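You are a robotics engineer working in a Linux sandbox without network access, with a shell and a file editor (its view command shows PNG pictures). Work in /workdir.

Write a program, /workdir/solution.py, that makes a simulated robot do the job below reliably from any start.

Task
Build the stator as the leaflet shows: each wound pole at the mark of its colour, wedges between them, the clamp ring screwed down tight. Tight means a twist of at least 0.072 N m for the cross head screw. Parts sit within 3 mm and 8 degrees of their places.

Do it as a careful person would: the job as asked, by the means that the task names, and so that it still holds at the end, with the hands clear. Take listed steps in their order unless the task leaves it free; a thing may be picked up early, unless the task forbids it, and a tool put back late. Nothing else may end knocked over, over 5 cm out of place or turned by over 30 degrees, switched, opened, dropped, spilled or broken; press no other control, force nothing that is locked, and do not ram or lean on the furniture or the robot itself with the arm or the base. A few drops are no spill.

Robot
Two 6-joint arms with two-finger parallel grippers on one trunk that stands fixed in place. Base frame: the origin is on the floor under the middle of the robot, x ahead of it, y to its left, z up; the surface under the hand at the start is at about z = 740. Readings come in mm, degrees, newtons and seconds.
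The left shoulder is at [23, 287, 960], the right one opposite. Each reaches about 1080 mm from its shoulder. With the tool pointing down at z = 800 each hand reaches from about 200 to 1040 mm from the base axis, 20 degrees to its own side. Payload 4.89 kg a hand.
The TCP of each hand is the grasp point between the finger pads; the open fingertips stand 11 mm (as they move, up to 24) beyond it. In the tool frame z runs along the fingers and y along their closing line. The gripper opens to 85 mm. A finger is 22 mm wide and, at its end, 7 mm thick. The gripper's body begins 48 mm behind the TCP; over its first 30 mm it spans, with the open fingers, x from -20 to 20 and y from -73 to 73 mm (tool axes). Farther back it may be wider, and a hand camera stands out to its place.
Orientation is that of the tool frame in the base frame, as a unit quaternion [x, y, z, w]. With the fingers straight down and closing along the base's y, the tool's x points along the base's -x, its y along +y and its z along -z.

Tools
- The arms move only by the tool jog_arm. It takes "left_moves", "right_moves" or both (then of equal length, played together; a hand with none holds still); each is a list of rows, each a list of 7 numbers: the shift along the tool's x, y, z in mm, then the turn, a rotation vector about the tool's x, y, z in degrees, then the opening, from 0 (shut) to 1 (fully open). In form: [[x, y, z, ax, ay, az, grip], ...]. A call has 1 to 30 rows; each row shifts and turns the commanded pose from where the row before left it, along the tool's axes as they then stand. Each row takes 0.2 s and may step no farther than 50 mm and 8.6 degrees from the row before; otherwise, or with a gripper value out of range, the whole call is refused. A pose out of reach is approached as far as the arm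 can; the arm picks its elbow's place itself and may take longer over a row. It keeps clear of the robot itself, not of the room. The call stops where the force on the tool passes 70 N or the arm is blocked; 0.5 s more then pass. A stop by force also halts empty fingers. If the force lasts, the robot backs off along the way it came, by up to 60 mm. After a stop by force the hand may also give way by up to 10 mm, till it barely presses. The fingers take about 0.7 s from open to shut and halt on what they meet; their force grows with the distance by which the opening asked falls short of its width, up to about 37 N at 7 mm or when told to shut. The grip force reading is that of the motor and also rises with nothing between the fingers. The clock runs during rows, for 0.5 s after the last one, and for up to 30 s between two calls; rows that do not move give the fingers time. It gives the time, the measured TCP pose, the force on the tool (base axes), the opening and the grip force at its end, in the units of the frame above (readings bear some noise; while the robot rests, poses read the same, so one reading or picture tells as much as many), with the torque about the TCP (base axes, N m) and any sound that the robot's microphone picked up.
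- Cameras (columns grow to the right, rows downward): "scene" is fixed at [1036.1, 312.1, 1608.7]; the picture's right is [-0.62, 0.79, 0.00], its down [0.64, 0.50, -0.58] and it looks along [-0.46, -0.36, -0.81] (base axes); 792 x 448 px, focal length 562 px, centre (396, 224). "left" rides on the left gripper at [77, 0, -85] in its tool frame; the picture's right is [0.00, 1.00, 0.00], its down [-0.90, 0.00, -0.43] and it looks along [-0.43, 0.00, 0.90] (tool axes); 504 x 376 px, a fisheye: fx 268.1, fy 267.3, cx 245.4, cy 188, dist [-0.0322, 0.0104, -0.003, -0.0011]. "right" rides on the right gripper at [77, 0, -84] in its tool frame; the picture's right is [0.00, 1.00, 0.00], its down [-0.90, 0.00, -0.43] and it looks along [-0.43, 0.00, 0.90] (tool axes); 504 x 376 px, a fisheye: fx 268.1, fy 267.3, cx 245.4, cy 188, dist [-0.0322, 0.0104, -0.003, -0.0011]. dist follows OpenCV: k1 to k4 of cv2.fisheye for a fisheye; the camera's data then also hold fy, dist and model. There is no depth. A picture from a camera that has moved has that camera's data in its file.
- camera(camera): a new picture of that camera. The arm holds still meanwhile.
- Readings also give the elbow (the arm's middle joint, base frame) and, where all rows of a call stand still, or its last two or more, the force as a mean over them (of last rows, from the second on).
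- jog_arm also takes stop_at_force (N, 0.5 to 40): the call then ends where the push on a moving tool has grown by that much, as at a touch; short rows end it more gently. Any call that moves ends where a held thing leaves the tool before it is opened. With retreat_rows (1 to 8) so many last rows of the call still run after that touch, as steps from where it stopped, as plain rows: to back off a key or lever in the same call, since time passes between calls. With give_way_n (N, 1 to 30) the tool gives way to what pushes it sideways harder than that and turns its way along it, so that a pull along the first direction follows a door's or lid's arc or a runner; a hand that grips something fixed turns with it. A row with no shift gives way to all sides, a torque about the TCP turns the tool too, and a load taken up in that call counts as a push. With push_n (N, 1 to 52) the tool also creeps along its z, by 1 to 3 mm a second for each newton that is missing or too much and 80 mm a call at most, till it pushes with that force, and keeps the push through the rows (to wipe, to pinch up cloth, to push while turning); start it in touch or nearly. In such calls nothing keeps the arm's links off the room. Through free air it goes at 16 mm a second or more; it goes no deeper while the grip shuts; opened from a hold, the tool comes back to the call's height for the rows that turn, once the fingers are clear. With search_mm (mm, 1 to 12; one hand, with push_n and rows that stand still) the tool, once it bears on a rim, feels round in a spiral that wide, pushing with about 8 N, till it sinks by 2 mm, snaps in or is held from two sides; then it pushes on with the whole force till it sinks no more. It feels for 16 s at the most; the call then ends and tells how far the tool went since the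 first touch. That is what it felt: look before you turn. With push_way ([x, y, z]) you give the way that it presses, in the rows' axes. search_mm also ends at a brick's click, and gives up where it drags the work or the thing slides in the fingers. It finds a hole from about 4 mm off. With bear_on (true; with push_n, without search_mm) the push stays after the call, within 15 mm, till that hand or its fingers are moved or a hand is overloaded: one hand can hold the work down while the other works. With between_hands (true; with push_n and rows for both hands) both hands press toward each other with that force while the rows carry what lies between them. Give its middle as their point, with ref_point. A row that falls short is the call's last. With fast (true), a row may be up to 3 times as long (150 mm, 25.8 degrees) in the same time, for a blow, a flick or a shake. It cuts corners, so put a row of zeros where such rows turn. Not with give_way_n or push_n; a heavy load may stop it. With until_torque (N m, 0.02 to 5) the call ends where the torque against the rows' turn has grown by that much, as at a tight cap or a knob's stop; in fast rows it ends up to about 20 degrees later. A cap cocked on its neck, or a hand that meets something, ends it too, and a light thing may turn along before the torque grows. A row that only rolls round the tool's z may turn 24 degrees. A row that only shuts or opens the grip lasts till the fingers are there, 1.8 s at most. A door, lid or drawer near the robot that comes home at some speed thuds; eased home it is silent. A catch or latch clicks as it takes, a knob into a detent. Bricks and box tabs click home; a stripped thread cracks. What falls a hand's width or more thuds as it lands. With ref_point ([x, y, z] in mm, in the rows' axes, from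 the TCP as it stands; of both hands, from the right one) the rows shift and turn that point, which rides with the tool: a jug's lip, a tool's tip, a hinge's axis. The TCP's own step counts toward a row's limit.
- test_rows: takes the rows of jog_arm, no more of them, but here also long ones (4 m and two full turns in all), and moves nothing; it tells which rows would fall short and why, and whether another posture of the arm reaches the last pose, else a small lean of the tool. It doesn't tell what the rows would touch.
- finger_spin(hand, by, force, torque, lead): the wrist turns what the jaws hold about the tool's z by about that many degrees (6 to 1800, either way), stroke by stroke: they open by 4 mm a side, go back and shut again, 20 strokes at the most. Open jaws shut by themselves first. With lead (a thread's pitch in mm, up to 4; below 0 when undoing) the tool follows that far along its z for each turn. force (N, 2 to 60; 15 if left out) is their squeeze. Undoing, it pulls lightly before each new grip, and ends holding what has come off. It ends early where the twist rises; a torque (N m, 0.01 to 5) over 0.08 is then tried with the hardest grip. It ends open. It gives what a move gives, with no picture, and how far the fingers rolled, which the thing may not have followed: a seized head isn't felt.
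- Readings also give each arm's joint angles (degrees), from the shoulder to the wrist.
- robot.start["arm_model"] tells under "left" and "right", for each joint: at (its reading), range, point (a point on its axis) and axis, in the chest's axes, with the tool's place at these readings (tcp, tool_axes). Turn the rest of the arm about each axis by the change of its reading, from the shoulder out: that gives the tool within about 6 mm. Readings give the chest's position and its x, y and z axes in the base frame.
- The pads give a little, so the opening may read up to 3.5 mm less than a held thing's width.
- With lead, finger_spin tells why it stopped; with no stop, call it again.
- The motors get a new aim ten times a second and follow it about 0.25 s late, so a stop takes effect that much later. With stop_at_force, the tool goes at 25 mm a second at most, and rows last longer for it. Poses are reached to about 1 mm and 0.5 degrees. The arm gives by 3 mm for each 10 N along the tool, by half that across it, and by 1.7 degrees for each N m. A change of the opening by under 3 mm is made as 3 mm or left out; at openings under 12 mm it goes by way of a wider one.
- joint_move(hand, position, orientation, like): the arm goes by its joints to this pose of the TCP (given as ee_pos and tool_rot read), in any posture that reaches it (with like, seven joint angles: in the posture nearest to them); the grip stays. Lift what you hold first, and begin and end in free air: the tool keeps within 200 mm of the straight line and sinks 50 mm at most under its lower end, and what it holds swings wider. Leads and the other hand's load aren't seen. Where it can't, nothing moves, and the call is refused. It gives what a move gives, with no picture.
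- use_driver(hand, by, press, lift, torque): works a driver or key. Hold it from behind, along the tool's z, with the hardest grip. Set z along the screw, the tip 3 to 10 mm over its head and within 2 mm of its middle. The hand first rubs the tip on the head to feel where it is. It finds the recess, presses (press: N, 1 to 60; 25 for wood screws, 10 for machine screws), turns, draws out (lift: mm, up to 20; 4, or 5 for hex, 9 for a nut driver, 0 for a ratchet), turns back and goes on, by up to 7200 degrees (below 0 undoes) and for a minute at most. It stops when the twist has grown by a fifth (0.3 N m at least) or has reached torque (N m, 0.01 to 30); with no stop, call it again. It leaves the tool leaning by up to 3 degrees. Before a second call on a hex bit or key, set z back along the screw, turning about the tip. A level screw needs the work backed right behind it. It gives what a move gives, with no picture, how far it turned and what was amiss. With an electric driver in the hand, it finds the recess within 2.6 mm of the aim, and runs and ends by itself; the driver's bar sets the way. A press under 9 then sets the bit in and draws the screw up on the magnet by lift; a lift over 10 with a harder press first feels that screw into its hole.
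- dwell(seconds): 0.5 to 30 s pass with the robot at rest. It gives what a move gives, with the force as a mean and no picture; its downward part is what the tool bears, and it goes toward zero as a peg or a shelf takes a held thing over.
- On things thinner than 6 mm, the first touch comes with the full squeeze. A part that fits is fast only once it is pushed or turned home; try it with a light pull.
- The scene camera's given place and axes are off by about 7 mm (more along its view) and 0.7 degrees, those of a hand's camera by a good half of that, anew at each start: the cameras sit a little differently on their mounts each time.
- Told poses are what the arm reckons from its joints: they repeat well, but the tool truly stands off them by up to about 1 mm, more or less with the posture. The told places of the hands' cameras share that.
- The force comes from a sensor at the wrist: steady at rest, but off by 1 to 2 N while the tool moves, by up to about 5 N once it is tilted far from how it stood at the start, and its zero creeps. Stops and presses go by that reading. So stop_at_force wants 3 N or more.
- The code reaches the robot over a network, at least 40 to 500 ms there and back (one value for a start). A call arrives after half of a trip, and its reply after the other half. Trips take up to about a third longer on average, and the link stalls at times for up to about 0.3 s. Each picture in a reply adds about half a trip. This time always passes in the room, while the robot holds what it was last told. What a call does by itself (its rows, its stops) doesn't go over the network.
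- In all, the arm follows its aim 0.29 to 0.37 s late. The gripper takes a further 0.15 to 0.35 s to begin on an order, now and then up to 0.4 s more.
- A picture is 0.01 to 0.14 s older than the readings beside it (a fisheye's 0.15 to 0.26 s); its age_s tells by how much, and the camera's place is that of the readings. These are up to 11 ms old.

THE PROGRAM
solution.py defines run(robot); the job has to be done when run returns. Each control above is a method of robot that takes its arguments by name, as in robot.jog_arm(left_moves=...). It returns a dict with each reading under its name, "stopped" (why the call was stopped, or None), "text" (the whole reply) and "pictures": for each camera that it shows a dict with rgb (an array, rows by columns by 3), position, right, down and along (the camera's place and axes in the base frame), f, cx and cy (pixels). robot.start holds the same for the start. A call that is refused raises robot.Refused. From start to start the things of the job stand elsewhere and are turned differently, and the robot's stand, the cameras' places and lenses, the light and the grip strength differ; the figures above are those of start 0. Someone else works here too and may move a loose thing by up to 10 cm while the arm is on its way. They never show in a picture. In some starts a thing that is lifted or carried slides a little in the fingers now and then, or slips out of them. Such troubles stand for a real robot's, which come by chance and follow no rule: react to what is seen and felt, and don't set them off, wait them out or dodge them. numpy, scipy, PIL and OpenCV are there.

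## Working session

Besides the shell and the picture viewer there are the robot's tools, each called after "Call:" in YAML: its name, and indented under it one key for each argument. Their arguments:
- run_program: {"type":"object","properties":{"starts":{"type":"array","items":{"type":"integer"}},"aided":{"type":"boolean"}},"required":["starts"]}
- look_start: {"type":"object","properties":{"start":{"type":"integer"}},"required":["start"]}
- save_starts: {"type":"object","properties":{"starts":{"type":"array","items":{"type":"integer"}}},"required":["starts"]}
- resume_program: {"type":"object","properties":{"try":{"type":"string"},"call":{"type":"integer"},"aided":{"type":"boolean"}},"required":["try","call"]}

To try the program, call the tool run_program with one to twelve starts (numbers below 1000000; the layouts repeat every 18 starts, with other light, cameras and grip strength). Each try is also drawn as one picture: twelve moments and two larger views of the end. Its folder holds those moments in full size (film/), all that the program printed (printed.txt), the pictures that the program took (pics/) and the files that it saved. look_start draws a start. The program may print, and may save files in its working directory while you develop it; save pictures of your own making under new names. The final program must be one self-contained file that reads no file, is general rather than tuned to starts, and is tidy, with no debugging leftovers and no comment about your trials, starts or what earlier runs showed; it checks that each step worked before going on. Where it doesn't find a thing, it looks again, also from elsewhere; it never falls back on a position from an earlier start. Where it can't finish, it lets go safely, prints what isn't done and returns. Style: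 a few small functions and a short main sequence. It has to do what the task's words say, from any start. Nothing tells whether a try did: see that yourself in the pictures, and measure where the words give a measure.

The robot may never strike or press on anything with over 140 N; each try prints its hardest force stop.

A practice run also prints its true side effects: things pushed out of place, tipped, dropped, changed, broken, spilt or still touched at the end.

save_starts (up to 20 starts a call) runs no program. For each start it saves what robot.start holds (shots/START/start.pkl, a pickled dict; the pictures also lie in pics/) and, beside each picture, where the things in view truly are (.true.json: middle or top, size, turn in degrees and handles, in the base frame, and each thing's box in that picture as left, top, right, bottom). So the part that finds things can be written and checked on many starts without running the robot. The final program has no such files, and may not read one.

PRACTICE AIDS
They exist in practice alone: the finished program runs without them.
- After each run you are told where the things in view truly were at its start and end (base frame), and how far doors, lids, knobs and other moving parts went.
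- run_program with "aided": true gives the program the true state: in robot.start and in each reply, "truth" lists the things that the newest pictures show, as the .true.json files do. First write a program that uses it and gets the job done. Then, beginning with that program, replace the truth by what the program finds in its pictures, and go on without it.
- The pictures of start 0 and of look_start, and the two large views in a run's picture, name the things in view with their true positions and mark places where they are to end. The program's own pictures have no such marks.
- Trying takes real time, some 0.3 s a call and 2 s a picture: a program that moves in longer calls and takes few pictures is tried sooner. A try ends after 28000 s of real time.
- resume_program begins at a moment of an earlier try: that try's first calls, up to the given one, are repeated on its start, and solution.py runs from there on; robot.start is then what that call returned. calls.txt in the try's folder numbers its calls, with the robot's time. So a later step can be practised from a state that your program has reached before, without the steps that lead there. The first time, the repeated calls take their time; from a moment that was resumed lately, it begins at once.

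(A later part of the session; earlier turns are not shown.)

```bash
cd /workdir; cat dev/src/30* dev/src/40*
```

```text
# ------------------------------------------------------------------ seeing

FULL = 255  # stands for 1 in the maps made from a picture


def finger_length(width):
    """How far the fingertips stand beyond the TCP at this opening."""
    return np.sqrt(57.5 ** 2 - (37 - (85.4 - width) / 2) ** 2) - 33


def hand_boxes(width):
    """The fingers and the gripper's body as boxes in the tool frame."""
    end, half = finger_length(width), width / 2
    finger = [[(-11, half, end - 37), (11, half + 8, end)], [(-11, half, end - 37), (11, half + 13, end - 20)],
              [(-14, half, -36), (14, half + 22, -14)], [(-18, half, -50), (18, half + 38, -26)]]
    mirrored = [[(a[0], -b[1], a[2]), (b[0], -a[1], b[2])] for a, b in finger]
    return np.array(finger + mirrored + [[(-20, -73, -100), (20, 73, -44)]])


def hidden(points, eye, boxes):
    """Whether a box lies between each point and the eye."""
    ends = (boxes[:, :, None] - points) / (eye - points + 1e-9)
    enter, leave = ends.min(1).max(-1), ends.max(1).min(-1)
    return ((enter < leave) & (leave > 0) & (enter < 1)).any(0)


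def edge_field(rgb):
    """Edge directions as doubled angles, their strength scaled by the contrast around."""
    image = cv2.resize(rgb, None, fx=2, fy=2, interpolation=cv2.INTER_CUBIC).astype(np.float32)
    image = cv2.GaussianBlur(image * (100 / np.median(image[:400])), (0, 0), 1.0)
    gx, gy = cv2.Sobel(image, -1, 1, 0), cv2.Sobel(image, -1, 0, 1)
    xx, xy, yy = (gx * gx).sum(2), (gx * gy).sum(2), (gy * gy).sum(2)
    strength = np.sqrt(xx + yy) + 1e-3
    scale = strength * (1.5 * cv2.GaussianBlur(strength, (0, 0), 3) + 30)
    return np.round(np.dstack([(yy - xx) / scale, -2 * xy / scale]) * FULL).astype(np.int16)


def colour_maps(rgb):
    image = cv2.GaussianBlur(rgb.astype(np.float32), (0, 0), 0.6)
    hue, saturation, value = cv2.split(cv2.cvtColor(image + 1, cv2.COLOR_RGB2HSV))
    brown = (abs(hue - 25) < 12) & (saturation > 0.25) & (value > 20)
    brightness = value / (np.median(value[brown]) if brown.sum() > 500 else 80)
    margins = (np.min([(spread - abs((hue - middle + 180) % 360 - 180)) / 6, (saturation - least) / 0.1,
                       (most - saturation) / 0.1, (brightness - darkest) / 0.2, (brightest - brightness) / 0.5], 0)
               for middle, spread, least, most, darkest, brightest in COLOURS.values())
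    return [(np.clip(0.5 + margin, 0, 1) * FULL).astype(np.uint8) for margin in margins]


def sample(image, pixels):
    return cv2.remap(image, pixels.astype(np.float32), None, cv2.INTER_LINEAR) / np.float32(FULL)


class View:
    """A picture from a hand's camera."""

    def __init__(self, picture, arm):
        self.arm, self.tool, self.boxes = arm, arm.pose, hand_boxes(arm.width)
        self.told = pose(picture["position"])
        axes = np.array([picture["right"], picture["down"], picture["along"]]).T
        self.told[:3, :3] = Rotation.from_matrix(axes).as_matrix()
        self.focal = np.array([picture["f"], picture["fy"]], np.float32)
        self.centre = np.array([picture["cx"], picture["cy"]], np.float32)
        self.bend = np.array([*picture["dist"][::-1], 1], np.float32)
        self.size = np.array(picture["rgb"].shape[1::-1])
        self.field, self.colours = edge_field(picture["rgb"]), colour_maps(picture["rgb"])

    @property
    def camera(self):
        return self.told @ self.arm.mount

    def pixels(self, points, T=np.eye(4)):
        q = apply(inv(self.camera) @ T, points).astype(np.float32 if T.ndim > 2 else float)
        off = np.hypot(q[..., 0], q[..., 1]) + 1e-6
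        angle = np.arctan2(off, q[..., 2])
        return q[..., :2] * (angle * np.polyval(self.bend, angle ** 2) / off)[..., None] * self.focal + self.centre

    def shows(self, points):
        """Whether the points lie in the picture and clear of the fingers."""
        pixels, to_tool = self.pixels(points), inv(self.tool)
        inside = ((pixels > 3) & (pixels < self.size - 4)).all(-1) & (norm(pixels - self.centre, axis=-1) < 255)
        return inside & ~hidden(apply(to_tool, points), apply(to_tool, place(self.camera)), self.boxes)

    def scorer(self, shape, T):
        """A function that rates poses near T by the edges and the colours that show here."""
        eye, edges, spots = apply(inv(T), place(self.camera)), shape.edges, shape.spots
        front = [((eye - edges[:, :3]) * edges[:, k:k + 3]).sum(1) > 0 for k in (6, 9)]
        edges = edges[np.where(edges[:, 12], front[0] ^ front[1], front[0] | front[1])]
        spots = spots[(unit(eye - spots[:, :3]) * spots[:, 3:6]).sum(1) > 0.2]
        edges, spots = (rows[~hidden(rows[:, :3], eye, shape.boxes) & self.shows(apply(T, rows[:, :3]))]
                        for rows in (edges, spots))
        run = (self.pixels(edges[:, :3] + edges[:, 3:6], T) - self.pixels(edges[:, :3], T)) @ [1, 1j]
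        weight = run ** 2 / (abs(run) + 1e-6)

        def rate(poses):
            sums = np.zeros((len(poses), 4)) + [0, abs(run).sum(), 0, len(spots)]
            if len(edges):
                field = sample(self.field, 2 * self.pixels(edges[:, :3], poses) + 0.5)
                sums[:, 0] = field[..., 0] @ weight.real + field[..., 1] @ weight.imag
            for colour in set(spots[:, 6]):
                pixels = self.pixels(spots[spots[:, 6] == colour, :3], poses)
                sums[:, 2] += sample(self.colours[int(colour)], pixels).sum(1)
            return sums
        return rate


def rating(scorers, poses):
    edge, length, colour, count = sum(rate(poses) for rate in scorers).T
    return 0.7 * edge / (length + 20) + 0.3 * colour / (count + 1)


def nudged(T, steps, pivot=None):
    """T shifted along and turned about a pivot's axes; by default the base's axes at T's place."""
    pivot = pose(place(T)) if pivot is None else pivot
    return pivot @ nudges(steps) @ inv(pivot) @ T


def fit(shape, T, views, spans, pivot=None, grain=1.0):
    """The pose within spans (shifts and turns) of T that suits the views best, and its rating.

    What shows is judged anew only in a search of wide turns, so that no pose gains by leaving the picture.
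    """
    def scorers_at(step):
        return narrow or [view.scorer(shape, nudged(T, step, pivot)) for view in views]

    narrow = [view.scorer(shape, T) for view in views if max(spans[3:]) <= 10]
    pivot = pose(shape.middle(T)) if pivot is None else pivot
    points = apply(inv(pivot) @ T, shape.edges[:, :3])
    pixel = grain * min(norm(place(view.camera) - apply(pivot, points.mean(0))) / view.focal[0] for view in views)
    levers = np.radians([np.percentile(norm(np.delete(points, k, 1), axis=1), 80) for k in range(3)])
    step = np.r_[[2 * pixel] * 3, np.minimum(3 * pixel / levers, 15)] * (np.array(spans) > 0)
    grids = [np.arange(-(span // size), span // size + 1) * size if span else [0] for span, size in zip(spans, step)]
    shifts = np.array(list(product(*grids[:3], [0], [0], [0])))
    starts = []
    for turn in product([0], [0], [0], *grids[3:]):
        scores = rating(scorers_at(turn), nudged(T, shifts + turn, pivot))
        starts.append((scores.max(), shifts[scores.argmax()] + turn))
    around = np.array(list(product(*[(0, -size, size) if size else [0] for size in step])))
    results = []
    for _, best in sorted(starts, key=lambda start: -start[0])[:4]:
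        scorers = scorers_at(best)
        for scale in (0.5, 0.5, 0.25, 0.25, 0.12, 0.12, 0.06):
            scores = rating(scorers, nudged(T, best + around * scale, pivot))
            best = best + around[scores.argmax()] * scale
        results.append((nudged(T, best, pivot), scores.max()))
    return max(results, key=lambda result: result[1])


class Chart:
    """The colours that views show over the table, layer by layer, as seen from above."""
    CELL = 4.0

    def __init__(self, views):
        self.views, self.layers = views, {}
        self.grid = np.dstack(np.meshgrid(np.arange(250, 1150, self.CELL), np.arange(-600, 600, self.CELL)))

    def layer(self, height):
        if height not in self.layers:
            points = np.dstack([self.grid, np.full(self.grid.shape[:2], TABLE + height)])
            total, weights = 0, 1e-3
            for view in self.views:
                weight = view.shows(points.reshape(-1, 3)).reshape(points.shape[:2])
                weight = weight * (400 / norm(points - place(view.camera), axis=-1)) ** 2
                pixels = view.pixels(points)
                total += np.array([sample(colour, pixels) for colour in view.colours]) * weight
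                weights += weight
            self.layers[height] = dict(zip(COLOURS, np.float32(total / weights)))
        return self.layers[height]

    def share(self, colour, height, inner, outer):
        """The share of a colour in a ring round each cell; for "no" and a colour, what is left."""
        span = np.arange(-(outer // self.CELL), outer // self.CELL + 1) * self.CELL
        radius = np.hypot(*np.meshgrid(span, span))
        ring = ((radius >= inner) & (radius <= outer)).astype(float)
        share = cv2.filter2D(self.layer(height)[colour.split()[-1]], -1, ring / ring.sum())
        return np.clip(1 - 3 * share if colour.startswith("no ") else share, 0, 1)

    def is_bare(self, spot, radius):
        """Whether only the table's top shows round a spot."""
        near = gap(self.grid, spot) < radius
        return near.any() and (self.layer(0)["wood"] - self.layer(0)["pine"])[near].mean() > 0.9

    def peaks(self, signs, count, apart, centre=None):
        """The places where all the signs of a thing come together most strongly."""
        votes, found = np.prod([self.share(*sign) for sign in signs], 0), []
        if centre is not None:
            votes[(gap(self.grid, centre) < 92) | (gap(self.grid, centre) > 460)] = 0
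        floor = 0.08 * votes.max()
        while len(found) < count and votes.max() > floor:
            found.append(np.r_[self.grid.reshape(-1, 2)[votes.argmax()], TABLE])
            votes[gap(self.grid, found[-1]) < apart] = 0
        return found


# ------------------------------------------------------------------ arms

def pointing(yaw, tilt=0.0):
    """The tool at the origin, pointing down but for a tilt about its closing line."""
    return pose(yaw=yaw, pitch=180 - tilt)


def backed(T, distance):
    return T @ pose((0, 0, -distance))


def box_points(boxes, spacing):
    grids = [[np.linspace(a, b, int(np.ceil((b - a) / spacing)) + 1) for a, b in zip(*box)] for box in boxes]
    return np.array([point for grid in grids for point in product(*grid)])


BODY = box_points([[(-20, -73, -100), (20, 73, -48)], [(68, -14, -112), (96, 14, -84)],
                   [(-57, -20, -120), (-28, 20, -82)], [(-38, -38, -190), (38, 38, -98)]], 20)
BALL = np.array([polar(np.cos(dip), a, -np.sin(dip)) for dip in (0, 0.5, 1.0, 1.5) for a in range(0, 360, 30)])


@lru_cache(None)
def hand_points(width):
    return np.vstack([box_points(hand_boxes(width)[:-1], 9), BODY])


class Relief:
    """How high things stand over the table, each grown by its margin."""
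    CELL = 2.0

    def __init__(self, things):
        self.heights = np.full((700, 800), TABLE, np.float32)
        for margin in {thing.kind.margin for thing in things}:
            points = np.vstack([apply(t.pose, t.kind.shape.points) for t in things if t.kind.margin == margin])
            layer, size = np.zeros_like(self.heights), int(2 * margin / self.CELL) + 1
            np.maximum.at(layer, self.cells(points), points[:, 2])
            layer = cv2.dilate(layer, cv2.getStructuringElement(cv2.MORPH_ELLIPSE, (size, size)))
            self.heights = np.maximum(self.heights, layer + max(0, margin - 4))

    def cells(self, points):
        cells = np.round((points[:, :2] + (0, 800)) / self.CELL).astype(int)
        return tuple(np.clip(cells, 0, np.subtract(self.heights.shape, 1)).T)

    def clearance(self, points):
        return (points[:, 2] - self.heights[self.cells(points)]).min()


class Arm:
    """One arm. Its posture is: swing, radius, TCP height, and the wrist's pitch, side tilt and roll."""

    def __init__(self, robot, name):
        self.robot, self.name, self.reading = robot, name, robot.start
        self.side = 1 if name == "right" else -1
        self.base = np.array([60, -420.0 * self.side, 960])
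        self.mount = np.eye(4)  # where the camera truly sits, from where it is told to
        self.opening = 85.0
        self.thing, self.held = None, None  # what it holds, and that thing's pose in the tool frame

    def read(self, name):
        return np.array(self.reading[f"{self.name}_{name}"], float)

    @property
    def pose(self):
        T = pose(self.read("ee_pos"))
        T[:3, :3] = Rotation.from_quat(self.read("tool_rot")).as_matrix()
        return T

    @property
    def width(self):
        return float(self.read("gripper_width"))

    def posture(self, T):
        """The postures for tool poses, and how far each stretches the arm."""
        wrist = T[..., :3, 3] - 242 * T[..., :3, 2] - self.base
        out = np.maximum(norm(wrist[..., :2], axis=-1), 134)
        swing = np.arctan2(wrist[..., 1], wrist[..., 0]) - np.arcsin(self.side * 133.5 / out)
        ahead, left = ((np.cos(a)[..., None] * T[..., 0, :3] + np.sin(a)[..., None] * T[..., 1, :3])
                       for a in (swing, swing + np.pi / 2))
        pitch = np.arctan2(-ahead[..., 2], -T[..., 2, 2])
        radius = np.sqrt(out ** 2 - 133.5 ** 2) - 100 * np.cos(pitch)
        angles = np.degrees([swing, pitch, np.arcsin(left[..., 2]), np.arctan2(-left[..., 0], left[..., 1])])
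        posture = np.stack([angles[0], radius, T[..., 2, 3], *angles[1:]], -1)
        return posture, np.hypot(radius, wrist[..., 2] + 100 * np.sin(pitch))

    def tool_at(self, posture):
        swing, radius, height, pitch, tilt, roll = posture
        T = pose(yaw=swing) @ pose((radius + 100 * np.cos(np.radians(pitch)), self.side * 133.5, 0), 0, pitch, tilt)
        T = moved(T @ pose(yaw=roll) @ pointing(0) @ pose((0, 0, 242)), self.base)
        T[2, 3] = height
        return T

    def reaches(self, T, spare=0):
        posture, stretch = self.posture(T)
        return (stretch < 808 - spare) & (posture[..., 1] > 130) & (abs(posture[..., 5]) < 171 - spare) & (
            T[..., 2, 2] < -0.55)

    def points(self, T, width):
        """Points on the hand, the wrist and the forearm."""
        (swing, radius, _, pitch, _, _), stretch = self.posture(T)
        wrist = place(backed(T, 242))
        knuckle = wrist - 100 * pose(yaw=swing, pitch=pitch)[:3, 0]
        forearm = self.base + polar(radius, swing, knuckle[2] - self.base[2])
        rise = np.arccos(min(1, (stretch ** 2 - 26800) / (784 * stretch))) - np.arctan2(knuckle[2] - self.base[2], radius)
        to_elbow = polar(-np.cos(rise), swing, np.sin(rise))
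        balls = [wrist, knuckle, (knuckle + forearm) / 2, forearm, forearm + 70 * to_elbow, forearm + 140 * to_elbow]
        return np.vstack([apply(T, hand_points(round(width)))] + [centre + 48 * BALL for centre in balls])

    def clearance(self, T, relief, width):
        return relief.clearance(self.points(T, width))

    def sweep(self, a, b):
        """Tool poses from posture a to posture b, each within a row's step of the one before."""
        count = 1
        while norm(b - a) > 0.01:
            poses = [self.tool_at(a + (b - a) * k / count) for k in range(count + 1)]
            steps = np.array([step_between(A, B) for A, B in zip(poses, poses[1:])])
            excess = max(norm(steps[:, :3], axis=1).max() / 42, norm(steps[:, 3:], axis=1).max() / 8)
            if excess <= 1:
                return poses[1:]
            count = int(count * excess) + 1
        return []

    def route(self, goal, relief):
        """Legs that lead up, over and down to the goal, clear of all things."""
        def clearance(T):
            return relief.clearance(np.vstack([self.points(T, self.width), apply(T, load)]))

        load = apply(self.held, self.thing.kind.shape.points) if self.thing else np.zeros((0, 3))
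        start, end = (self.posture(T)[0] for T in (self.pose, goal))
        needs = [min(clearance(self.pose), 8) - 1, 8, min(clearance(goal), 8) - 1]
        low, high = sorted((start[2], end[2]))
        for rise, pull in sorted(product((0, 25, 60, 110, 170, 230, 290), (0, 40, 100, 180, 260)), key=sum):
            height, radius = max(low + rise, min(high, 930)), max(start[1], end[1]) - pull
            stops = [start, *(np.r_[p[0], min(p[1], radius), max(p[2], height), p[3:]] for p in (start, end)), end]
            legs = [self.sweep(a, b) for a, b in zip(stops, stops[1:])]
            if all(self.reaches(T, -4) and clearance(T) >= need for leg, need in zip(legs, needs) for T in leg):
                return legs
        raise Failure(f"the {self.name} arm has no clear way")

    def jog(self, rows, **options):
        try:
            self.reading = self.robot.jog_arm(**{f"{self.name}_moves": rows}, **options)
        except self.robot.Refused as refusal:
            raise Failure(f"a move was refused: {refusal}") from refusal
        if self.thing and (self.width < 3 or "left the tool" in (self.reading["stopped"] or "")):
            thing, self.thing = self.thing, None
            raise Failure(f"the {thing.kind.name} slipped out of the fingers")
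        return bool(self.reading["stopped"])

    def play(self, poses, step=45.0, **options):
        """Takes the tool straight from pose to pose; tells whether something stopped it."""
        rows = []
        for A, B in zip([self.pose, *poses], poses):
            way = step_between(A, B)
            count = int(max(norm(way[:3]) / step, norm(way[3:]) / 8.4)) + 1
            stops = nudges(np.outer(np.linspace(0, 1, count + 1), way))
            rows += [[*step_between(a, b).tolist(), self.opening / 85] for a, b in zip(stops, stops[1:])]
        for first in range(0, len(rows), 30):
            if self.jog(rows[first:first + 30], **options):
                return True
        return False

    def line(self, goal, step=25.0, **options):
        return self.play([goal], step, **options)

    def settle(self, goal):
        """Goes straight to a near pose, and again while the reading is off."""
        for _ in range(3):
            miss = step_between(self.pose, goal)
            if gap(place(self.pose), place(goal)) > 0.6 or norm(miss[:3]) > 1.2 or norm(miss[3:]) > 0.6:
                self.line(goal)

    def travel(self, goal, relief):
        for leg in self.route(goal, relief):
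            if self.play(leg):
                raise Failure(f"the {self.name} arm was stopped on its way")

    def lower(self, depth, step=2.0, force=4):
        """Goes down by depth at most; tells whether it touched something."""
        return self.line(moved(self.pose, -depth * UP), step, stop_at_force=force)

    def feel_down(self):
        """Feels round for the opening that the held thing has missed, and pushes it down that."""
        self.jog([[0.0] * 7] * 3, push_n=10, search_mm=3, push_way=(-self.pose[2, :3]).tolist())

    def fingers(self, opening):
        if opening:
            self.thing = None
        if opening != self.opening:
            self.opening = float(opening)
            self.play([self.pose])

    def look(self):
        return View(self.robot.camera(camera=self.name)["pictures"][self.name], self)
```

```bash
cd /workdir; cat dev/src/50* dev/src/60*
```

```text
# ------------------------------------------------------------------ the parts

# the tool's pose on a part before the fingers shut and after, when they have turned it square
Grasp = namedtuple("Grasp", "before after width cost")


def pinches(spots, lowest, width, half_length, cost=0.0, tilts=(0, 15, 30, 45)):
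    """Grasps at (point, yaw) spots, with the pads' lowest corner at a height in the part's frame.

    A tilt that puts the camera over a narrow part hides its sides, and so costs more.
    """
    grasps = []
    for (point, yaw), tilt, sign in product(spots, tilts, (1, -1)):
        if tilt or sign > 0:
            lead = sign * min(11, half_length + 1) * (1 - tilt / 60) if tilt else 11
            T = moved(pointing(yaw, sign * tilt), np.r_[point[:2], lowest] - polar(lead, yaw))
            T = T @ pose((-11 * sign, 0, -finger_length(width)))
            grasps.append(Grasp(T, T, width, cost + tilt + (40 if sign < 0 and half_length < 10 else 0)))
    return grasps


def pinches_lying(shape, rest):
    """Grasps from above on a part that lies: across it, and end to end."""
    points = apply(rest, shape.points)
    middle, (length, width, _) = (points.min(0) + points.max(0)) / 2, np.ptp(points, axis=0)
    grasps = pinches([(middle - (6, 0, 0), yaw) for yaw in (0, 180)], 4, width, 20, 60)
    grasps += pinches([(middle, yaw) for yaw in (90, 270)], 4, length, 10, 75)
    return [grasp._replace(before=inv(rest) @ grasp.before, after=inv(rest) @ grasp.after) for grasp in grasps]


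def round_about(step, radius=0.0, first=0):
    return [(polar(radius, a), a + quarter) for a in range(first, first + 360, step) for quarter in (90, 270)[:1 + (radius > 0)]]


@dataclass(frozen=True)
class Descent:
    """Heights over a thing's place as it is put there."""
    entry: float  # where the hand stops to look
    bite: float  # where the thing may first meet something
    caught: float  # below which it is guided, and falls home if let go
    drop: float = 0.0  # where it is let go
    feels: int = 0  # at how many ledges the arm may feel round for the way in


@dataclass(eq=False)
class Kind:
    """A kind of thing: how it is found, held and put in."""
    name: str
    shape: Shape
    signs: list = ()  # colour, height, inner and outer radius of what marks it from above
    count: int = 1
    faint: float = 0.0  # the least rating of a sighting from afar
    sure: float = 0.0  # the least rating of a sighting from close by
    turn: float = 0.0  # how far its yaw must be searched
    stands: float = 0.0  # its height over the table where it waits
    margin: float = 4.0  # how wide a berth the hand gives it
    grasps: list = ()
    play: float = 16.0  # how much wider than it the fingers open to take it
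    slack: float = 8.0  # and to let it go
    descent: Descent = None  # into its seat
    tops: list = ()  # points on its top, to press it home by
    rests: list = ()  # how it may lie once it has fallen over
    slides: tuple = ((0, 0, 7, 0, 5, 0), (4, 0, 7, 0, 5, 0))  # how it may slide and turn between the pads


def pole_kind(colour):
    shape, tilts = pole_shape(colour), (0, 15, 30, 45, 55)
    square = pinches(round_about(180), 46, 12, 8, 0, tilts) + pinches(round_about(180, first=90), 46, 15, 6, 12, tilts)
    askew = [grasp._replace(before=pose(yaw=angle) @ grasp.after, cost=grasp.cost + 40 + abs(angle))
             for grasp in square if grasp.cost >= 30 for angle in (10, -10, 20, -20, 30, -30)]
    rests = [shape.lying(roll) for roll in (0, 40, -40, 90, -90, 127, -127, 180)]
    grasps = square + askew + [grasp for rest in rests for grasp in pinches_lying(shape, rest)]
    signs = [(colour, 50, 0, 10), (colour, 25, 0, 16), ("no " + colour, 40, 34, 44), ("wood", 10, 34, 44)]
    return Kind(colour + " pole", shape, signs, count=2, faint=0.2, sure=0.36, turn=180, grasps=grasps,
                descent=Descent(70, 40, 18, feels=2), tops=[(0, 0, 57)], rests=rests)


def driver_kind():
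    """The driver is held aslant to work with it, and squarely only to turn it where it lies."""
    shape = driver_shape()
    holds = [moved(pointing(yaw, 43), 170 * UP) for yaw in range(0, 360, 10)]
    holds += [moved(pointing(0, 90), 155 * UP) @ pose(yaw=yaw) for yaw in (0, 180)]
    signs = [("red", 200, 0, 12), ("pine", 55, 8, 16), ("red", 105, 0, 8)]
    return Kind("driver", shape, signs, faint=0.25, sure=0.3, stands=6, margin=14, play=28, slack=28,
                grasps=[Grasp(backed(T, 12), backed(T, 12), 32, 0) for T in holds], descent=Descent(85, 55, 12),
                rests=[shape.lying(0)], slides=[(6, 0, 12, 1, 10, 0)])


JIG = Kind("jig", jig_shape(), [("grey", RIM, 52, 66)] + [(colour, 8, 72, 92) for colour in POLE_ANGLES], sure=0.45)
LEAFLET = Kind("leaflet", leaflet_shape(), margin=16)
POLES = {colour: pole_kind(colour) for colour in POLE_ANGLES}
DISC = Kind("disc", disc_shape(), [("grey", 2, 24, 44), ("grey", 2, 44, 48), ("wood", 2, 54, 64)], faint=0.52, sure=0.5,
            grasps=pinches(round_about(30), 5, 40.6, 10, tilts=(0, 10, 20, 30)), slack=9, descent=Descent(58, 46, 10),
            tops=[polar(18.6, a, 18) for a in range(0, 360, 30)])
WEDGE = Kind("wedge", wedge_shape(), [("green", 55, 0, 6), ("green", 35, 0, 6)], count=6, faint=0.33, sure=0.42, turn=180,
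             stands=4, grasps=pinches(round_about(180), 43, 14, 8), play=12, slack=5, descent=Descent(70, 52, 26, 17),
             tops=[(2, 0, 55)])
RING = Kind("clamp ring", ring_shape(), [("grey", 10, 55, 65), ("wood", 5, 0, 44), ("wood", 5, 72, 82)], faint=0.5, sure=0.5,
            turn=60, grasps=pinches(round_about(120, 59.5, 90), 3, 13.5, 10, tilts=(0, 10, 20)),
            descent=Descent(40, 24, 17.5, 15), tops=[polar(65, a, 10) for a in (90, 210, 330)])
SCREW = Kind("screw", screw_shape(), [("steel", 18, 0, 4), ("pine", 9, 8, 12), ("pine", 9, 20, 30)], count=3, faint=0.2,
             sure=0.25, stands=4, grasps=pinches(round_about(30), 13.7, 8.5, 4, tilts=(0, 15, 23, 30)), play=12, slack=6,
             descent=Descent(34, 14, 4), tops=[(0, 0, 18)], slides=())
DRIVER = driver_kind()
DRIVER_MARKS = driver_marks()
FALLEN_DRIVER = [("red", 14, 0, 8), ("no red", 14, 24, 32), ("dark", 14, 16, 44)]
STAND = Kind("driver's stand", stand_shape(), sure=0.28)
PARTS = (DISC, *POLES.values(), WEDGE, RING, SCREW)
SET_DOWN = Descent(30, 16, 4)  # onto the table or into a holder


@dataclass(eq=False)
class Thing:
    kind: Kind
    pose: np.ndarray

    @property
    def lies(self):
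        return self.pose[2, 2] < 0.9


def steps():
    """The leaflet's steps: each a kind of part and its seats in the jig, with a seat's like poses."""
    def seat(radius, angle, height, turn=360):
        return [pose(polar(radius, angle, height), angle + yaw) for yaw in range(0, 360, turn)]

    yield DISC, [seat(0, 0, 8, 30)]
    for colour, angles in POLE_ANGLES.items():
        yield POLES[colour], [seat(41.1, a, 10) for a in angles]
    yield WEDGE, [seat(44, a, 10) for a in range(30, 360, 60)]
    yield RING, [seat(0, 0, RIM, 120)]
    yield SCREW, [seat(LUG_RADIUS, a, 45, 30) for a in LUG_ANGLES]


# ------------------------------------------------------------------ the bench

def best_views(shape, T, views, count=2):
    """The nearest views that show most of a thing."""
    points = apply(T, shape.edges[::4, :3])
    shown = [(view.shows(points).mean(), view) for view in views]
    most = max(share for share, _ in shown)
    views = [view for share, view in shown if share >= 0.75 * most]
    return sorted(views, key=lambda view: norm(place(view.camera) - place(T)))[:count]


def locate(kind, guess, views, span):
    """The pose and rating of a thing near a guess; where it does not plainly stand, it may have fallen over."""
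    spot = np.r_[kind.shape.middle(guess)[:2], TABLE]
    upright = guess if guess[2, 2] > 0.9 else pose(spot + kind.stands * UP)
    fits = [fit(kind.shape, upright, views, (span, span, 0, 0, 0, kind.turn))]
    for rest in kind.rests if fits[0][1] < 0.42 else ():
        T, score = fit(kind.shape, moved(rest, spot), views, (20, 20, 0, 0, 0, 180))
        fits.append((T, score - 0.08))
    return max(fits, key=lambda result: result[1])


class Bench:
    """The arms, and what is known of the things before them."""

    def __init__(self, robot):
        self.arms = [Arm(robot, "left"), Arm(robot, "right")]
        self.jig, self.driver, self.stand, self.chart = None, None, None, None
        self.fixed, self.loose = [], []
        self.blanks = []  # places where a close look found nothing
        self.surveys, self.tight = 0, 0  # how often the table was looked over, and how many screws are tight

    def relief(self, but=None):
        return Relief([thing for thing in self.fixed + self.loose if thing is not but])

    def park(self, arm):
        goal = moved(pointing(0), (350, -400 * arm.side, 1150))
        if norm(place(arm.pose) - place(goal)) > 20:
            arm.travel(goal, self.relief())

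    def call(self, arm):
        """Gets the other arm out of this one's way."""
        for other in self.arms:
            if other is not arm and gap(place(other.pose), other.base) > 320:
                self.park(other)

    def survey(self):
        """Pictures of the whole table from above, each time from somewhat other places."""
        views, (dx, dy) = [], ((0, 0), (-50, 70), (20, -70))[self.surveys % 3]
        self.surveys += 1
        for arm in self.arms:
            if self.jig is not None:
                self.call(arm)
            arm.fingers(0)
            for x, tilt in ((850, 15), (700, 0), (480, 0)):
                goal = moved(pointing(0, tilt), (x + dx, -(170 + dy) * arm.side, 1080))
                if arm.reaches(goal):
                    arm.travel(goal, self.relief())
                    views.append(arm.look())
            self.park(arm)
        return views

    def sightings(self, kind, chart, signs=None):
        """The things of a kind that a chart shows round the jig, the likeliest first."""
        found = []
        for point in chart.peaks(signs or kind.signs, kind.count + 3, 16 if kind is SCREW else 26, place(self.jig)):
            guess = pose(point + kind.stands * UP)
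            if abs(apply(inv(self.jig), point)[:2]).max() > 92:
                T, score = locate(kind, guess, best_views(kind.shape, guess, chart.views), 10)
                spot = kind.shape.middle(T)
                if score > kind.faint and all(gap(spot, other) > 15 for _, other, _ in found):
                    doubt = gap(spot, place(self.jig)) / 4000 + sum(0.1 for blank in self.blanks if gap(spot, blank) < 15)
                    found.append((doubt - score, spot, Thing(kind, T)))
        return [thing for _, _, thing in sorted(found, key=lambda entry: entry[0])]

    def take_stock(self, views):
        self.chart, self.loose = Chart(views), []
        for kind in PARTS:
            missing = kind.count - sum(thing.kind is kind for thing in self.fixed)
            self.loose += self.sightings(kind, self.chart)[:missing] if missing else []
        for driver in (self.sightings(DRIVER, self.chart) or self.sightings(DRIVER, self.chart, FALLEN_DRIVER))[:1]:
            self.driver.pose = driver.pose

    def find_fixtures(self, views):
        """Finds the jig, the driver and the leaflet, which stands behind the jig; tells whether it did."""
        chart = Chart(views)
        fits = [fit(JIG.shape, pose(point), best_views(JIG.shape, pose(point), views, 1), (20, 20, 0, 0, 0, 180))
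                for point in chart.peaks(JIG.signs, 2, 80)]
        jig, score = max(fits, key=lambda result: result[1], default=(None, 0))
        if score < JIG.sure:
            return False
        self.jig = calibrate(views, jig)
        drivers = self.sightings(DRIVER, chart)
        if not drivers:
            return False
        leaflet = self.jig @ pose((0, -220, 0))
        near = best_views(LEAFLET.shape, leaflet, views, 3)
        for spans, grain in (((150, 150, 0, 0, 0, 20), 5), ((20, 20, 0, 0, 0, 4), 1)):
            leaflet = fit(LEAFLET.shape, leaflet, near, spans, grain=grain)[0]
        self.driver, self.stand = drivers[0], Thing(STAND, pose(np.r_[place(drivers[0].pose)[:2], TABLE]))
        self.fixed = [Thing(JIG, self.jig), Thing(LEAFLET, leaflet), self.driver, self.stand]
        return True

    def views_of_jig(self, arm):
        """Pictures of the jig with the hand turned three ways."""
        relief, centre = self.relief(), apply(self.jig, RIM * UP)
        outward = np.degrees(np.arctan2(*(centre - arm.base)[1::-1]))
        views = []
        for roll in (-110, 0, 110):
            goals = [pose(centre, outward, -tilt) @ pointing(roll + more) @ pose((-35, 0, -120))
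                     for tilt in (0, 10, 20, 30) for more in (0, 25, -25)]
            goals = [T for T in goals if arm.reaches(T, 5) and arm.clearance(T, relief, 0) > 30]
            if goals:
                arm.travel(goals[0], relief)
                views.append(arm.look())
        return views

    def explore(self):
        views = self.survey()
        while not self.find_fixtures(views):
            if self.surveys == 3:
                raise Failure("the jig or the driver was not found")
            views = self.survey()
        for arm in self.arms:
            self.call(arm)
            views += self.views_of_jig(arm)
        self.jig = self.fixed[0].pose = calibrate(views, self.jig)
        self.take_stock(views)


def calibrate(views, jig):
    """Works out how the cameras sit on the hands from their views of the jig; gives the jig's pose."""
    arms = sorted({view.arm for view in views}, key=lambda arm: arm.name)
    marks = JIG.shape.edges[::6, :3]
    for spans in ((12, 12, 12, 0, 0, 0), (3, 3, 3, 0, 0, 2)):
        sights = []
        for view in views:
            shown = view.shows(apply(jig, marks))
            T, score = fit(JIG.shape, jig, [view], spans) if shown.mean() > 0.7 else (None, 0)
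            if score > JIG.sure:
                sights.append((view, marks[shown], view.pixels(marks[shown], T)))

        def errors(x):
            for arm, mount in zip(arms, x[3:].reshape(-1, 6)):
                arm.mount = nudges(mount)
            T = nudged(jig, (x[0], x[1], 0, 0, 0, x[2]))
            misses = [(view.pixels(points, T) - pixels).ravel() / 3 for view, points, pixels in sights]
            return np.concatenate(misses + [x[3:] / np.tile([4, 4, 6, 0.4, 0.4, 0.4], len(arms))])

        x = least_squares(errors, np.zeros(3 + 6 * len(arms)), loss="soft_l1").x
        errors(x)
        jig = nudged(jig, (x[0], x[1], 0, 0, 0, x[2]))
    return jig


Plan = namedtuple("Plan", "arm grasp goal")


def plans(bench, thing, goals, descent, relief):
    """The ways to take a thing to one of the goals with one grasp, the best first."""
    kind, options = thing.kind, []
    takes = thing.pose @ [grasp.before for grasp in kind.grasps]
    puts = np.array(goals)[None] @ np.array([grasp.after for grasp in kind.grasps])[:, None]
    for arm in bench.arms:
        fits = arm.reaches(takes, 3) & arm.reaches(moved(takes, 25 * UP), 3)
        fits = fits[:, None] & arm.reaches(puts, 3) & arm.reaches(moved(puts, descent.entry * UP), 3)
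        now, take, put = (arm.posture(T)[0] for T in (arm.pose, takes, puts))
        turning = abs(take[:, 5] - now[5])[:, None] + abs(put[..., 5] - take[:, None, 5])
        costs = np.array([grasp.cost for grasp in kind.grasps])[:, None] + turning / 40 + (
            put[..., 1] + take[:, None, 1]) / 100 + 3 * (now[2] > 1100)
        options += [(costs[g, s], Plan(arm, kind.grasps[g], goals[s])) for g, s in zip(*np.nonzero(fits))]
    blocked = set()
    for _, plan in sorted(options, key=lambda option: option[0]):
        put, key = moved(plan.goal @ plan.grasp.after, descent.drop * UP), (plan.arm, id(plan.grasp))
        if key in blocked or not can_take(plan, thing, relief):
            blocked.add(key)
        elif plan.arm.clearance(put, relief, plan.grasp.width + kind.slack) > -0.5:
            yield plan


def can_take(plan, thing, relief):
    take, opening = thing.pose @ plan.grasp.before, plan.grasp.width + thing.kind.play
    return plan.arm.reaches(take) and all(
        plan.arm.clearance(backed(take, distance), relief, opening) > 0.5 for distance in (0, 25, 50))


def free_spots(bench, thing, rest):
    """Bare places on the table between the jig and the things round it, the nearest to the robot first."""
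    others = np.vstack([apply(t.pose, t.kind.shape.points) for t in bench.fixed + bench.loose if t is not thing])
    room = norm(apply(rest, thing.kind.shape.points)[:, :2], axis=1).max() + 35
    spots = [apply(bench.jig, polar(radius, a)) for radius in range(140, 300, 30) for a in range(0, 360, 15)]
    spots = [spot for spot in spots if gap(others, spot).min() > room and bench.chart.is_bare(spot, room - 10)]
    return sorted(spots, key=lambda spot: min(gap(spot, arm.base) for arm in bench.arms))


def turns(spot, rest=np.eye(4)):
    return [pose(np.r_[spot[:2], TABLE], yaw) @ rest for yaw in range(0, 360, 30)]


def detour(bench, thing, relief, suits, rest=np.eye(4)):
    """A plan that sets the thing down on the table, in a pose that suits what is to follow."""
    for spot in free_spots(bench, thing, rest)[:12]:
        stops = [T for T in turns(spot, rest) if suits(Thing(thing.kind, T))]
        for plan in plans(bench, thing, stops, SET_DOWN, relief) if stops else ():
            return plan
    return None


def choose_plan(bench, thing, seats):
    """A plan that takes the thing to a seat, or else stands it or turns it on the table so that one will."""
    relief = bench.relief(but=thing)

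    def to_seat(thing, most):
        plan = next(plans(bench, thing, seats, thing.kind.descent, relief), None)
        return plan if plan and plan.grasp.cost <= most else None

    def to_stand(thing):
        return next(plans(bench, thing, turns(place(thing.pose)), SET_DOWN, relief), None)

    plan = to_seat(thing, 32) or detour(bench, thing, relief, lambda stop: to_seat(stop, 20)) or to_seat(thing, np.inf)
    if plan is None and thing.lies:
        rest = moved(thing.pose, -np.r_[thing.kind.shape.middle(thing.pose)[:2], TABLE])
        return detour(bench, thing, relief, to_stand, rest)
    return plan


def next_move(bench, kind, seats):
    """A part of this kind that a hand can take, or else a neighbour in its way, and how to plan for it."""
    wanted = [thing for thing in bench.loose if thing.kind is kind]
    if not wanted:
        raise Failure(f"a {kind.name} was not found")
    for thing in wanted:
        if choose_plan(bench, thing, seats):
            return thing, lambda: choose_plan(bench, thing, seats)
    spot = kind.shape.middle(wanted[0].pose)
    for thing in sorted(bench.loose, key=lambda other: gap(place(other.pose), spot)):
        def aside():
            return detour(bench, thing, bench.relief(but=thing), lambda stop: gap(place(stop.pose), spot) > 130)

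        if thing.kind not in (kind, WEDGE, SCREW) and gap(place(thing.pose), spot) < 120 and aside():
            return thing, aside
    raise Failure(f"no hand can take the {kind.name} where it is needed")
```

```bash
cd /workdir; cat dev/src/70* dev/src/80* dev/src/90*
```

```text
# ------------------------------------------------------------------ putting parts in

def approach(bench, thing, choose):
    """Brings a hand before the thing and finds its exact pose; gives the plan chosen from there."""
    kind, viewer = thing.kind, None
    for _ in range(4):
        plan = choose()
        if plan is None:
            raise Failure(f"no hand can take the {kind.name} where it is needed")
        arm, before = plan.arm, backed(thing.pose @ plan.grasp.before, 50)
        way = step_between(arm.pose, before)
        if arm is viewer and norm(way[:3]) < 20 and norm(way[3:]) < 20:
            return plan
        bench.call(arm)
        arm.fingers(plan.grasp.width + kind.play)
        arm.travel(before, bench.relief())
        viewer = arm
        T, score = locate(kind, thing.pose, [arm.look()], 15)
        if score < kind.sure:
            bench.blanks.append(kind.shape.middle(thing.pose))
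            raise Failure(f"the {kind.name} is not where it was")
        thing.pose = T
    return plan


def take(thing, plan):
    """Grips the thing and lifts it clear of where it stood."""
    arm, grasp, goal = plan.arm, plan.grasp, thing.pose @ plan.grasp.before
    arm.fingers(grasp.width + thing.kind.play)
    arm.line(backed(goal, 25))
    if not arm.line(goal, 3, stop_at_force=5):
        arm.settle(goal)
        arm.fingers(0)
        if -5 < arm.width - grasp.width < 3:
            arm.thing, arm.held = thing, nudges(step_between(arm.pose, goal) * (1, 0, 1, 0, 1, 0)) @ inv(grasp.after)
            thing.pose = goal @ inv(grasp.after)
            arm.line(moved(arm.pose, (80 if thing.kind is DRIVER else 25) * UP), 10)
            return
    arm.fingers(grasp.width + thing.kind.play)
    arm.line(backed(goal, 50))
    raise Failure(f"the fingers did not get round the {thing.kind.name}")


def see_held(arm):
    """Looks how the thing sits in the fingers; gives the view."""
    view, expected, kind = arm.look(), arm.pose @ arm.held, arm.thing.kind
    closing = np.degrees(np.arctan2(-arm.pose[0, 1], arm.pose[1, 1]))
    pads = pose(apply(arm.pose, (0, 0, finger_length(arm.width) - 6)), closing)
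    if kind is DRIVER:
        shape, near, lead = DRIVER_MARKS, (1, 0.5, 1, 3, 1, 0), 0.005
    else:
        shape, near, lead = kind.shape, (1.5, 1.5, 0, 0, 0, 0), 0.04
    T, best = fit(shape, expected, [view], near, pads)
    centred = nudged(expected, step_between(pads, T @ inv(expected) @ pads) * (0, 1, 0, 1, 0, 0), pads)
    for spans in kind.slides:
        slid, score = fit(shape, centred, [view], spans, pads)
        if score > best + lead:
            T, best = slid, score
    arm.held = inv(arm.pose) @ T
    return view


def seeming_shift(bench, view):
    """How far off the jig stands by this hand's reckoning; the ring, once it is on, stands for it."""
    mark = next((thing for thing in bench.fixed if thing.kind is RING), bench.fixed[0])
    T, score = fit(mark.kind.shape, mark.pose, [view], (2.5, 2.5, 0, 0, 0, 0))
    shift = place(T) - place(mark.pose)
    return shift if score > 0.42 and norm(shift) < 3.5 else np.zeros(3)


def set_in(bench, arm, goal, descent):
    """Lowers the held thing into its place, trying round about where it catches, and lets go."""
    kind = arm.thing.kind
    arm.travel(moved(goal, descent.entry * UP) @ inv(arm.held), bench.relief(but=arm.thing))
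    for offset in [0 * UP] * 2 + [polar(radius, a) for radius in (1.5, 3) for a in (0, 180, 120, 300, 240, 60)]:
        view = see_held(arm)
        shift = seeming_shift(bench, view) if gap(place(goal), place(bench.jig)) < 90 else 0
        put = moved(goal, offset + shift) @ inv(arm.held)
        arm.line(moved(put, (descent.bite + 4) * UP))
        arm.settle(moved(put, (descent.bite + 4) * UP))
        arm.lower(descent.bite + 4 - (descent.drop or -3))
        for _ in range(descent.feels):
            if arm.pose[2, 3] - put[2, 3] > descent.caught:
                arm.feel_down()
        if arm.pose[2, 3] - put[2, 3] <= descent.caught:
            arm.thing.pose = goal
            return release(arm)
        arm.line(moved(arm.pose, (put[2, 3] + descent.entry - arm.pose[2, 3]) * UP), 10)
    raise Failure(f"the {kind.name} does not go in")


def release(arm):
    arm.fingers(arm.width + arm.thing.kind.slack)
    arm.line(moved(arm.pose, 25 * UP))
    arm.line(backed(arm.pose, 25))


def put_back(bench, arm):
    thing = arm.thing
    set_in(bench, arm, thing.pose, DRIVER.descent if thing.kind is DRIVER and not thing.lies else SET_DOWN)


def press_home(arm, thing):
    """Feels for the thing's top with the shut fingers, and presses it down if it stands too high."""
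    arm.fingers(0)
    hand = apply(arm.pose, hand_points(0))
    tip = hand[hand[:, 2] < hand[:, 2].min() + 1].mean(0)
    on_top = moved(arm.pose, min(apply(thing.pose, thing.kind.tops) - tip, key=norm))
    arm.line(moved(on_top, 22 * UP))
    for force in (4, 12, 25):
        arm.lower(arm.pose[2, 3] - on_top[2, 3] + 6, force=force)
        height = arm.pose[2, 3] - on_top[2, 3]
        if height < 2.5:
            break
    arm.line(moved(on_top, 30 * UP))
    if abs(height) > 3:
        raise Failure(f"the {thing.kind.name} does not sit in its place")


def bring(bench, seats, kind):
    """Takes a part to one of the seats, which is then struck off, or to a better place on the table."""
    thing, choose = next_move(bench, kind, sum(seats, []))
    plan = approach(bench, thing, choose)
    others = [seat for seat in seats if all(T is not plan.goal for T in seat)]
    take(thing, plan)
    if len(others) == len(seats):
        return set_in(bench, plan.arm, plan.goal, SET_DOWN)
    set_in(bench, plan.arm, plan.goal, kind.descent)
    press_home(plan.arm, thing)
    seats[:] = others
    bench.loose.remove(thing)
    bench.fixed.append(thing)


def persist(bench, step, pending, *details):
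    """Repeats a step till nothing is pending; after a failure it frees the hands and looks over the table anew."""
    for _ in range(4 * len(pending) + 8):
        if not pending:
            return
        try:
            step(bench, pending, *details)
        except Failure as failure:
            print(f"Looking again: {failure}.")
            for arm in bench.arms:
                if arm.thing:
                    put_back(bench, arm)
            bench.take_stock(bench.survey())
    if pending:
        raise Failure("too many tries failed")


def install(bench, kind, seats):
    """Fills all the seats with parts of a kind; each seat is a list of like poses in the jig."""
    persist(bench, bring, [[bench.jig @ T for T in seat] for seat in seats], kind)


# ------------------------------------------------------------------ screwing

HEAD, EAR = 63.0, 53.0  # heights in the jig: a loose screw's head and the ring's ears
FREE_RUN = 1950  # how far a screw turns at least before it comes down on the ring
GRIP = DRIVER.grasps[0].after
Stroke = namedtuple("Stroke", "axis first turn")


@dataclass
class Screw:
    head: np.ndarray
    turned: float = 0.0
    holds: int = 0  # how many strokes in a row it has withstood


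def driver_at(tip, axis, heading):
    return moved(axis @ pose(yaw=heading), tip)


def best_stroke(arm, head, relief):
    """The lean, first heading and turn of the longest stroke that the arm can make on a screw."""
    outward = np.degrees(np.arctan2(*(head - arm.base)[1::-1]))
    headings, strokes = np.arange(-200, 201, 5), []
    for lean in (0, 2, 4, 6, 8):
        axis = pose(yaw=outward, pitch=-lean)
        tools = [driver_at(head - 5 * UP, axis, heading) @ GRIP for heading in headings]
        free = [arm.reaches(T, 2) and arm.reaches(moved(T, 20 * UP), -3) and arm.clearance(T, relief, 32) > 5 for T in tools]
        for turn in (195, 105):
            firsts = [headings[k] for k in range(turn // 5, len(free)) if all(free[k - turn // 5:k + 1])]
            if firsts:
                strokes.append((turn - 20 * lean, Stroke(axis, firsts[len(firsts) // 2], turn)))
    return max(strokes, key=lambda pair: pair[0], default=(0, None))[1]


def driver_plan(bench, heads):
    """The nearest arm that reaches all the screws with the driver, and how it takes the driver."""
    driver, relief = bench.driver, bench.relief(but=bench.driver)
    for arm in sorted(bench.arms, key=lambda arm: gap(arm.base, place(driver.pose))):
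        takes = [plan for plan in (Plan(arm, grasp, driver.pose) for grasp in DRIVER.grasps)
                 if can_take(plan, driver, relief) and arm.reaches(moved(driver.pose @ plan.grasp.before, 90 * UP), 3)]
        if takes and all(best_stroke(arm, head, relief) for head in heads):
            return min(takes, key=lambda plan: np.abs(arm.posture(driver.pose @ plan.grasp.before)[0][4:]).sum())
    return None


def tip_of(arm):
    return place(arm.pose @ arm.held)


def set_tip(arm, head, stroke):
    """Lowers the driver onto a screw's head; tells whether it stands on it."""
    over = head + 3 * UP
    arm.line(driver_at(over, stroke.axis, stroke.first) @ inv(arm.held))
    for _ in range(4):
        if gap(over, tip_of(arm)) > 0.6:
            arm.line(moved(arm.pose, over - tip_of(arm)))
    return arm.lower(tip_of(arm)[2] - TABLE - EAR + 4, 1.0, 3) and tip_of(arm)[2] > TABLE + EAR + 0.5


def turn_screw(arm, head, stroke, careful):
    """One stroke, which also rights the driver in the fingers; tells whether the screw held against it."""
    count, tip = int(np.ceil(stroke.turn / 8.15)), np.r_[head[:2], tip_of(arm)[2]]
    grip = apply(inv(arm.held), (0, 0, 6))
    askew = step_between(arm.held, inv(GRIP))[3:] * (1, 1, 0)
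    helds = [arm.held @ pose(grip) @ nudges(np.r_[0, 0, 0, askew * k / count]) @ pose(-grip) for k in range(count + 1)]
    twists, size = [arm.read("torque")[2]], 2 if careful else count
    for first in range(0, count, size):
        tip[2], last = tip_of(arm)[2], min(first + size, count)
        poses = [driver_at(tip, stroke.axis, stroke.first - stroke.turn * k / count) @ inv(helds[k]) for k in range(first + 1, last + 1)]
        stopped = arm.play(poses, push_n=10, push_way=(-arm.held[:3, 2]).tolist(), until_torque=0.5)
        arm.held = helds[last]
        twists.append(arm.read("torque")[2])
        if stopped or careful and twists[-1] - min(twists[-3:]) > 0.25:
            arm.line(arm.pose @ arm.held @ pose(yaw=8) @ inv(arm.held))
            return True
    return False


def swing_back(arm, head, stroke):
    """Lifts the tip off the screw and turns back to where a stroke begins."""
    arm.line(moved(arm.pose, (head[2] + 16 - tip_of(arm)[2]) * UP))
    axis_x = (inv(stroke.axis) @ arm.pose @ arm.held)[:2, 0]
    behind = (stroke.first - np.degrees(np.arctan2(*axis_x[::-1])) + 60) % 360 - 60
    headings = stroke.first - np.linspace(behind, 0, int(abs(behind) / 8) + 2)[1:]
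    arm.play([driver_at(head + 12 * UP, stroke.axis, heading) @ inv(arm.held) for heading in headings])


def sits_well(arm):
    """Whether the driver's handle still lies near the middle of the pads."""
    across, _, height = apply(inv(arm.held), (0, 0, 6))
    return abs(across) < 10 and 160 < height < 186


def drive_screw(bench, arm, screw):
    """Turns a screw, stroke by stroke, till it has twice held against the driver or that needs a new grip."""
    relief, misses = bench.relief(but=arm.thing), 0
    stroke = best_stroke(arm, screw.head, relief)
    arm.travel(driver_at(screw.head + 16 * UP, stroke.axis, stroke.first) @ inv(arm.held), relief)
    head = screw.head + seeming_shift(bench, see_held(arm))
    while screw.holds < 2 and sits_well(arm):
        if screw.turned > 3 * FREE_RUN or misses > 4:
            raise Failure("a screw does not get tight")
        if set_tip(arm, head, stroke):
            held = turn_screw(arm, head, stroke, screw.holds or screw.turned + stroke.turn > FREE_RUN)
            screw.holds, screw.turned, misses = screw.holds + 1 if held else 0, screw.turned + stroke.turn - 15, 0
        else:
            misses += 1
        swing_back(arm, head, stroke)
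        see_held(arm)


def pick_up_driver(bench):
    """Puts the fallen driver into its stand, or turns it on the table so that a hand can."""
    driver, relief = bench.driver, bench.relief(but=bench.driver)
    seats = turns(place(bench.stand.pose), pose(DRIVER.stands * UP))

    def to_stand(thing):
        return next(plans(bench, thing, seats, DRIVER.descent, relief), None)

    plan = approach(bench, driver, lambda: to_stand(driver) or detour(bench, driver, relief, to_stand, DRIVER.rests[0]))
    take(driver, plan)
    driver.pose = plan.goal
    put_back(bench, plan.arm)


def find_stand(bench, view):
    """Finds the stand by itself, as the driver may lean in it."""
    guess = pose(np.r_[place(bench.driver.pose)[:2], TABLE])
    T, score = fit(STAND.shape, guess, [view], (15, 15, 0, 0, 0, 0))
    if bench.driver.lies or score < STAND.sure:
        raise Failure("the driver is not in its stand")
    bench.stand.pose = T


def use_driver(bench, screws):
    """Takes the driver from its stand, works on the screws while it sits well, and puts it back."""
    driver = bench.driver
    if driver.lies:
        return pick_up_driver(bench)
    plan = approach(bench, driver, lambda: driver_plan(bench, [screw.head for screw in screws]))
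    arm = plan.arm
    find_stand(bench, arm.look())
    take(driver, plan)
    driver.pose[:2, 3] = place(bench.stand.pose)[:2]
    see_held(arm)
    if not sits_well(arm):
        raise Failure("the driver sits badly in the fingers")
    while screws and sits_well(arm):
        drive_screw(bench, arm, screws[0])
        if screws[0].holds == 2:
            bench.tight += 1
            screws.pop(0)
    put_back(bench, arm)


def tighten_screws(bench):
    persist(bench, use_driver, [Screw(apply(bench.jig, polar(LUG_RADIUS, a, HEAD))) for a in LUG_ANGLES])
    for _ in range(3):
        if bench.driver.lies:
            pick_up_driver(bench)


# ------------------------------------------------------------------ the job

def undone(bench):
    """What is still to be done, in words."""
    missing = [(kind.count - sum(thing.kind is kind for thing in bench.fixed), kind.name) for kind in PARTS]
    jobs = [f"{name} ({count} to put in)" for count, name in missing if count]
    if bench.tight < SCREW.count:
        jobs.append(f"screw ({SCREW.count - bench.tight} to tighten)")
    return ", ".join(jobs) or "putting the driver back"


def retire(bench, arm):
    """Sets down whatever the hand still holds, and draws the arm back."""
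    try:
        if arm.thing:
            arm.lower(arm.pose[2, 3] - TABLE)
            release(arm)
        bench.park(arm)
    except Failure as failure:
        print(f"The {arm.name} arm stays where it is: {failure}.")


def run(robot):
    bench = Bench(robot)
    try:
        bench.explore()
        for kind, seats in steps():
            install(bench, kind, seats)
        tighten_screws(bench)
        print("The stator is built and its screws are tight.")
    except Failure as failure:
        print(f"Stopped, as {failure}. Not done: {undone(bench)}.")
    for arm in bench.arms:
        retire(bench, arm)
```

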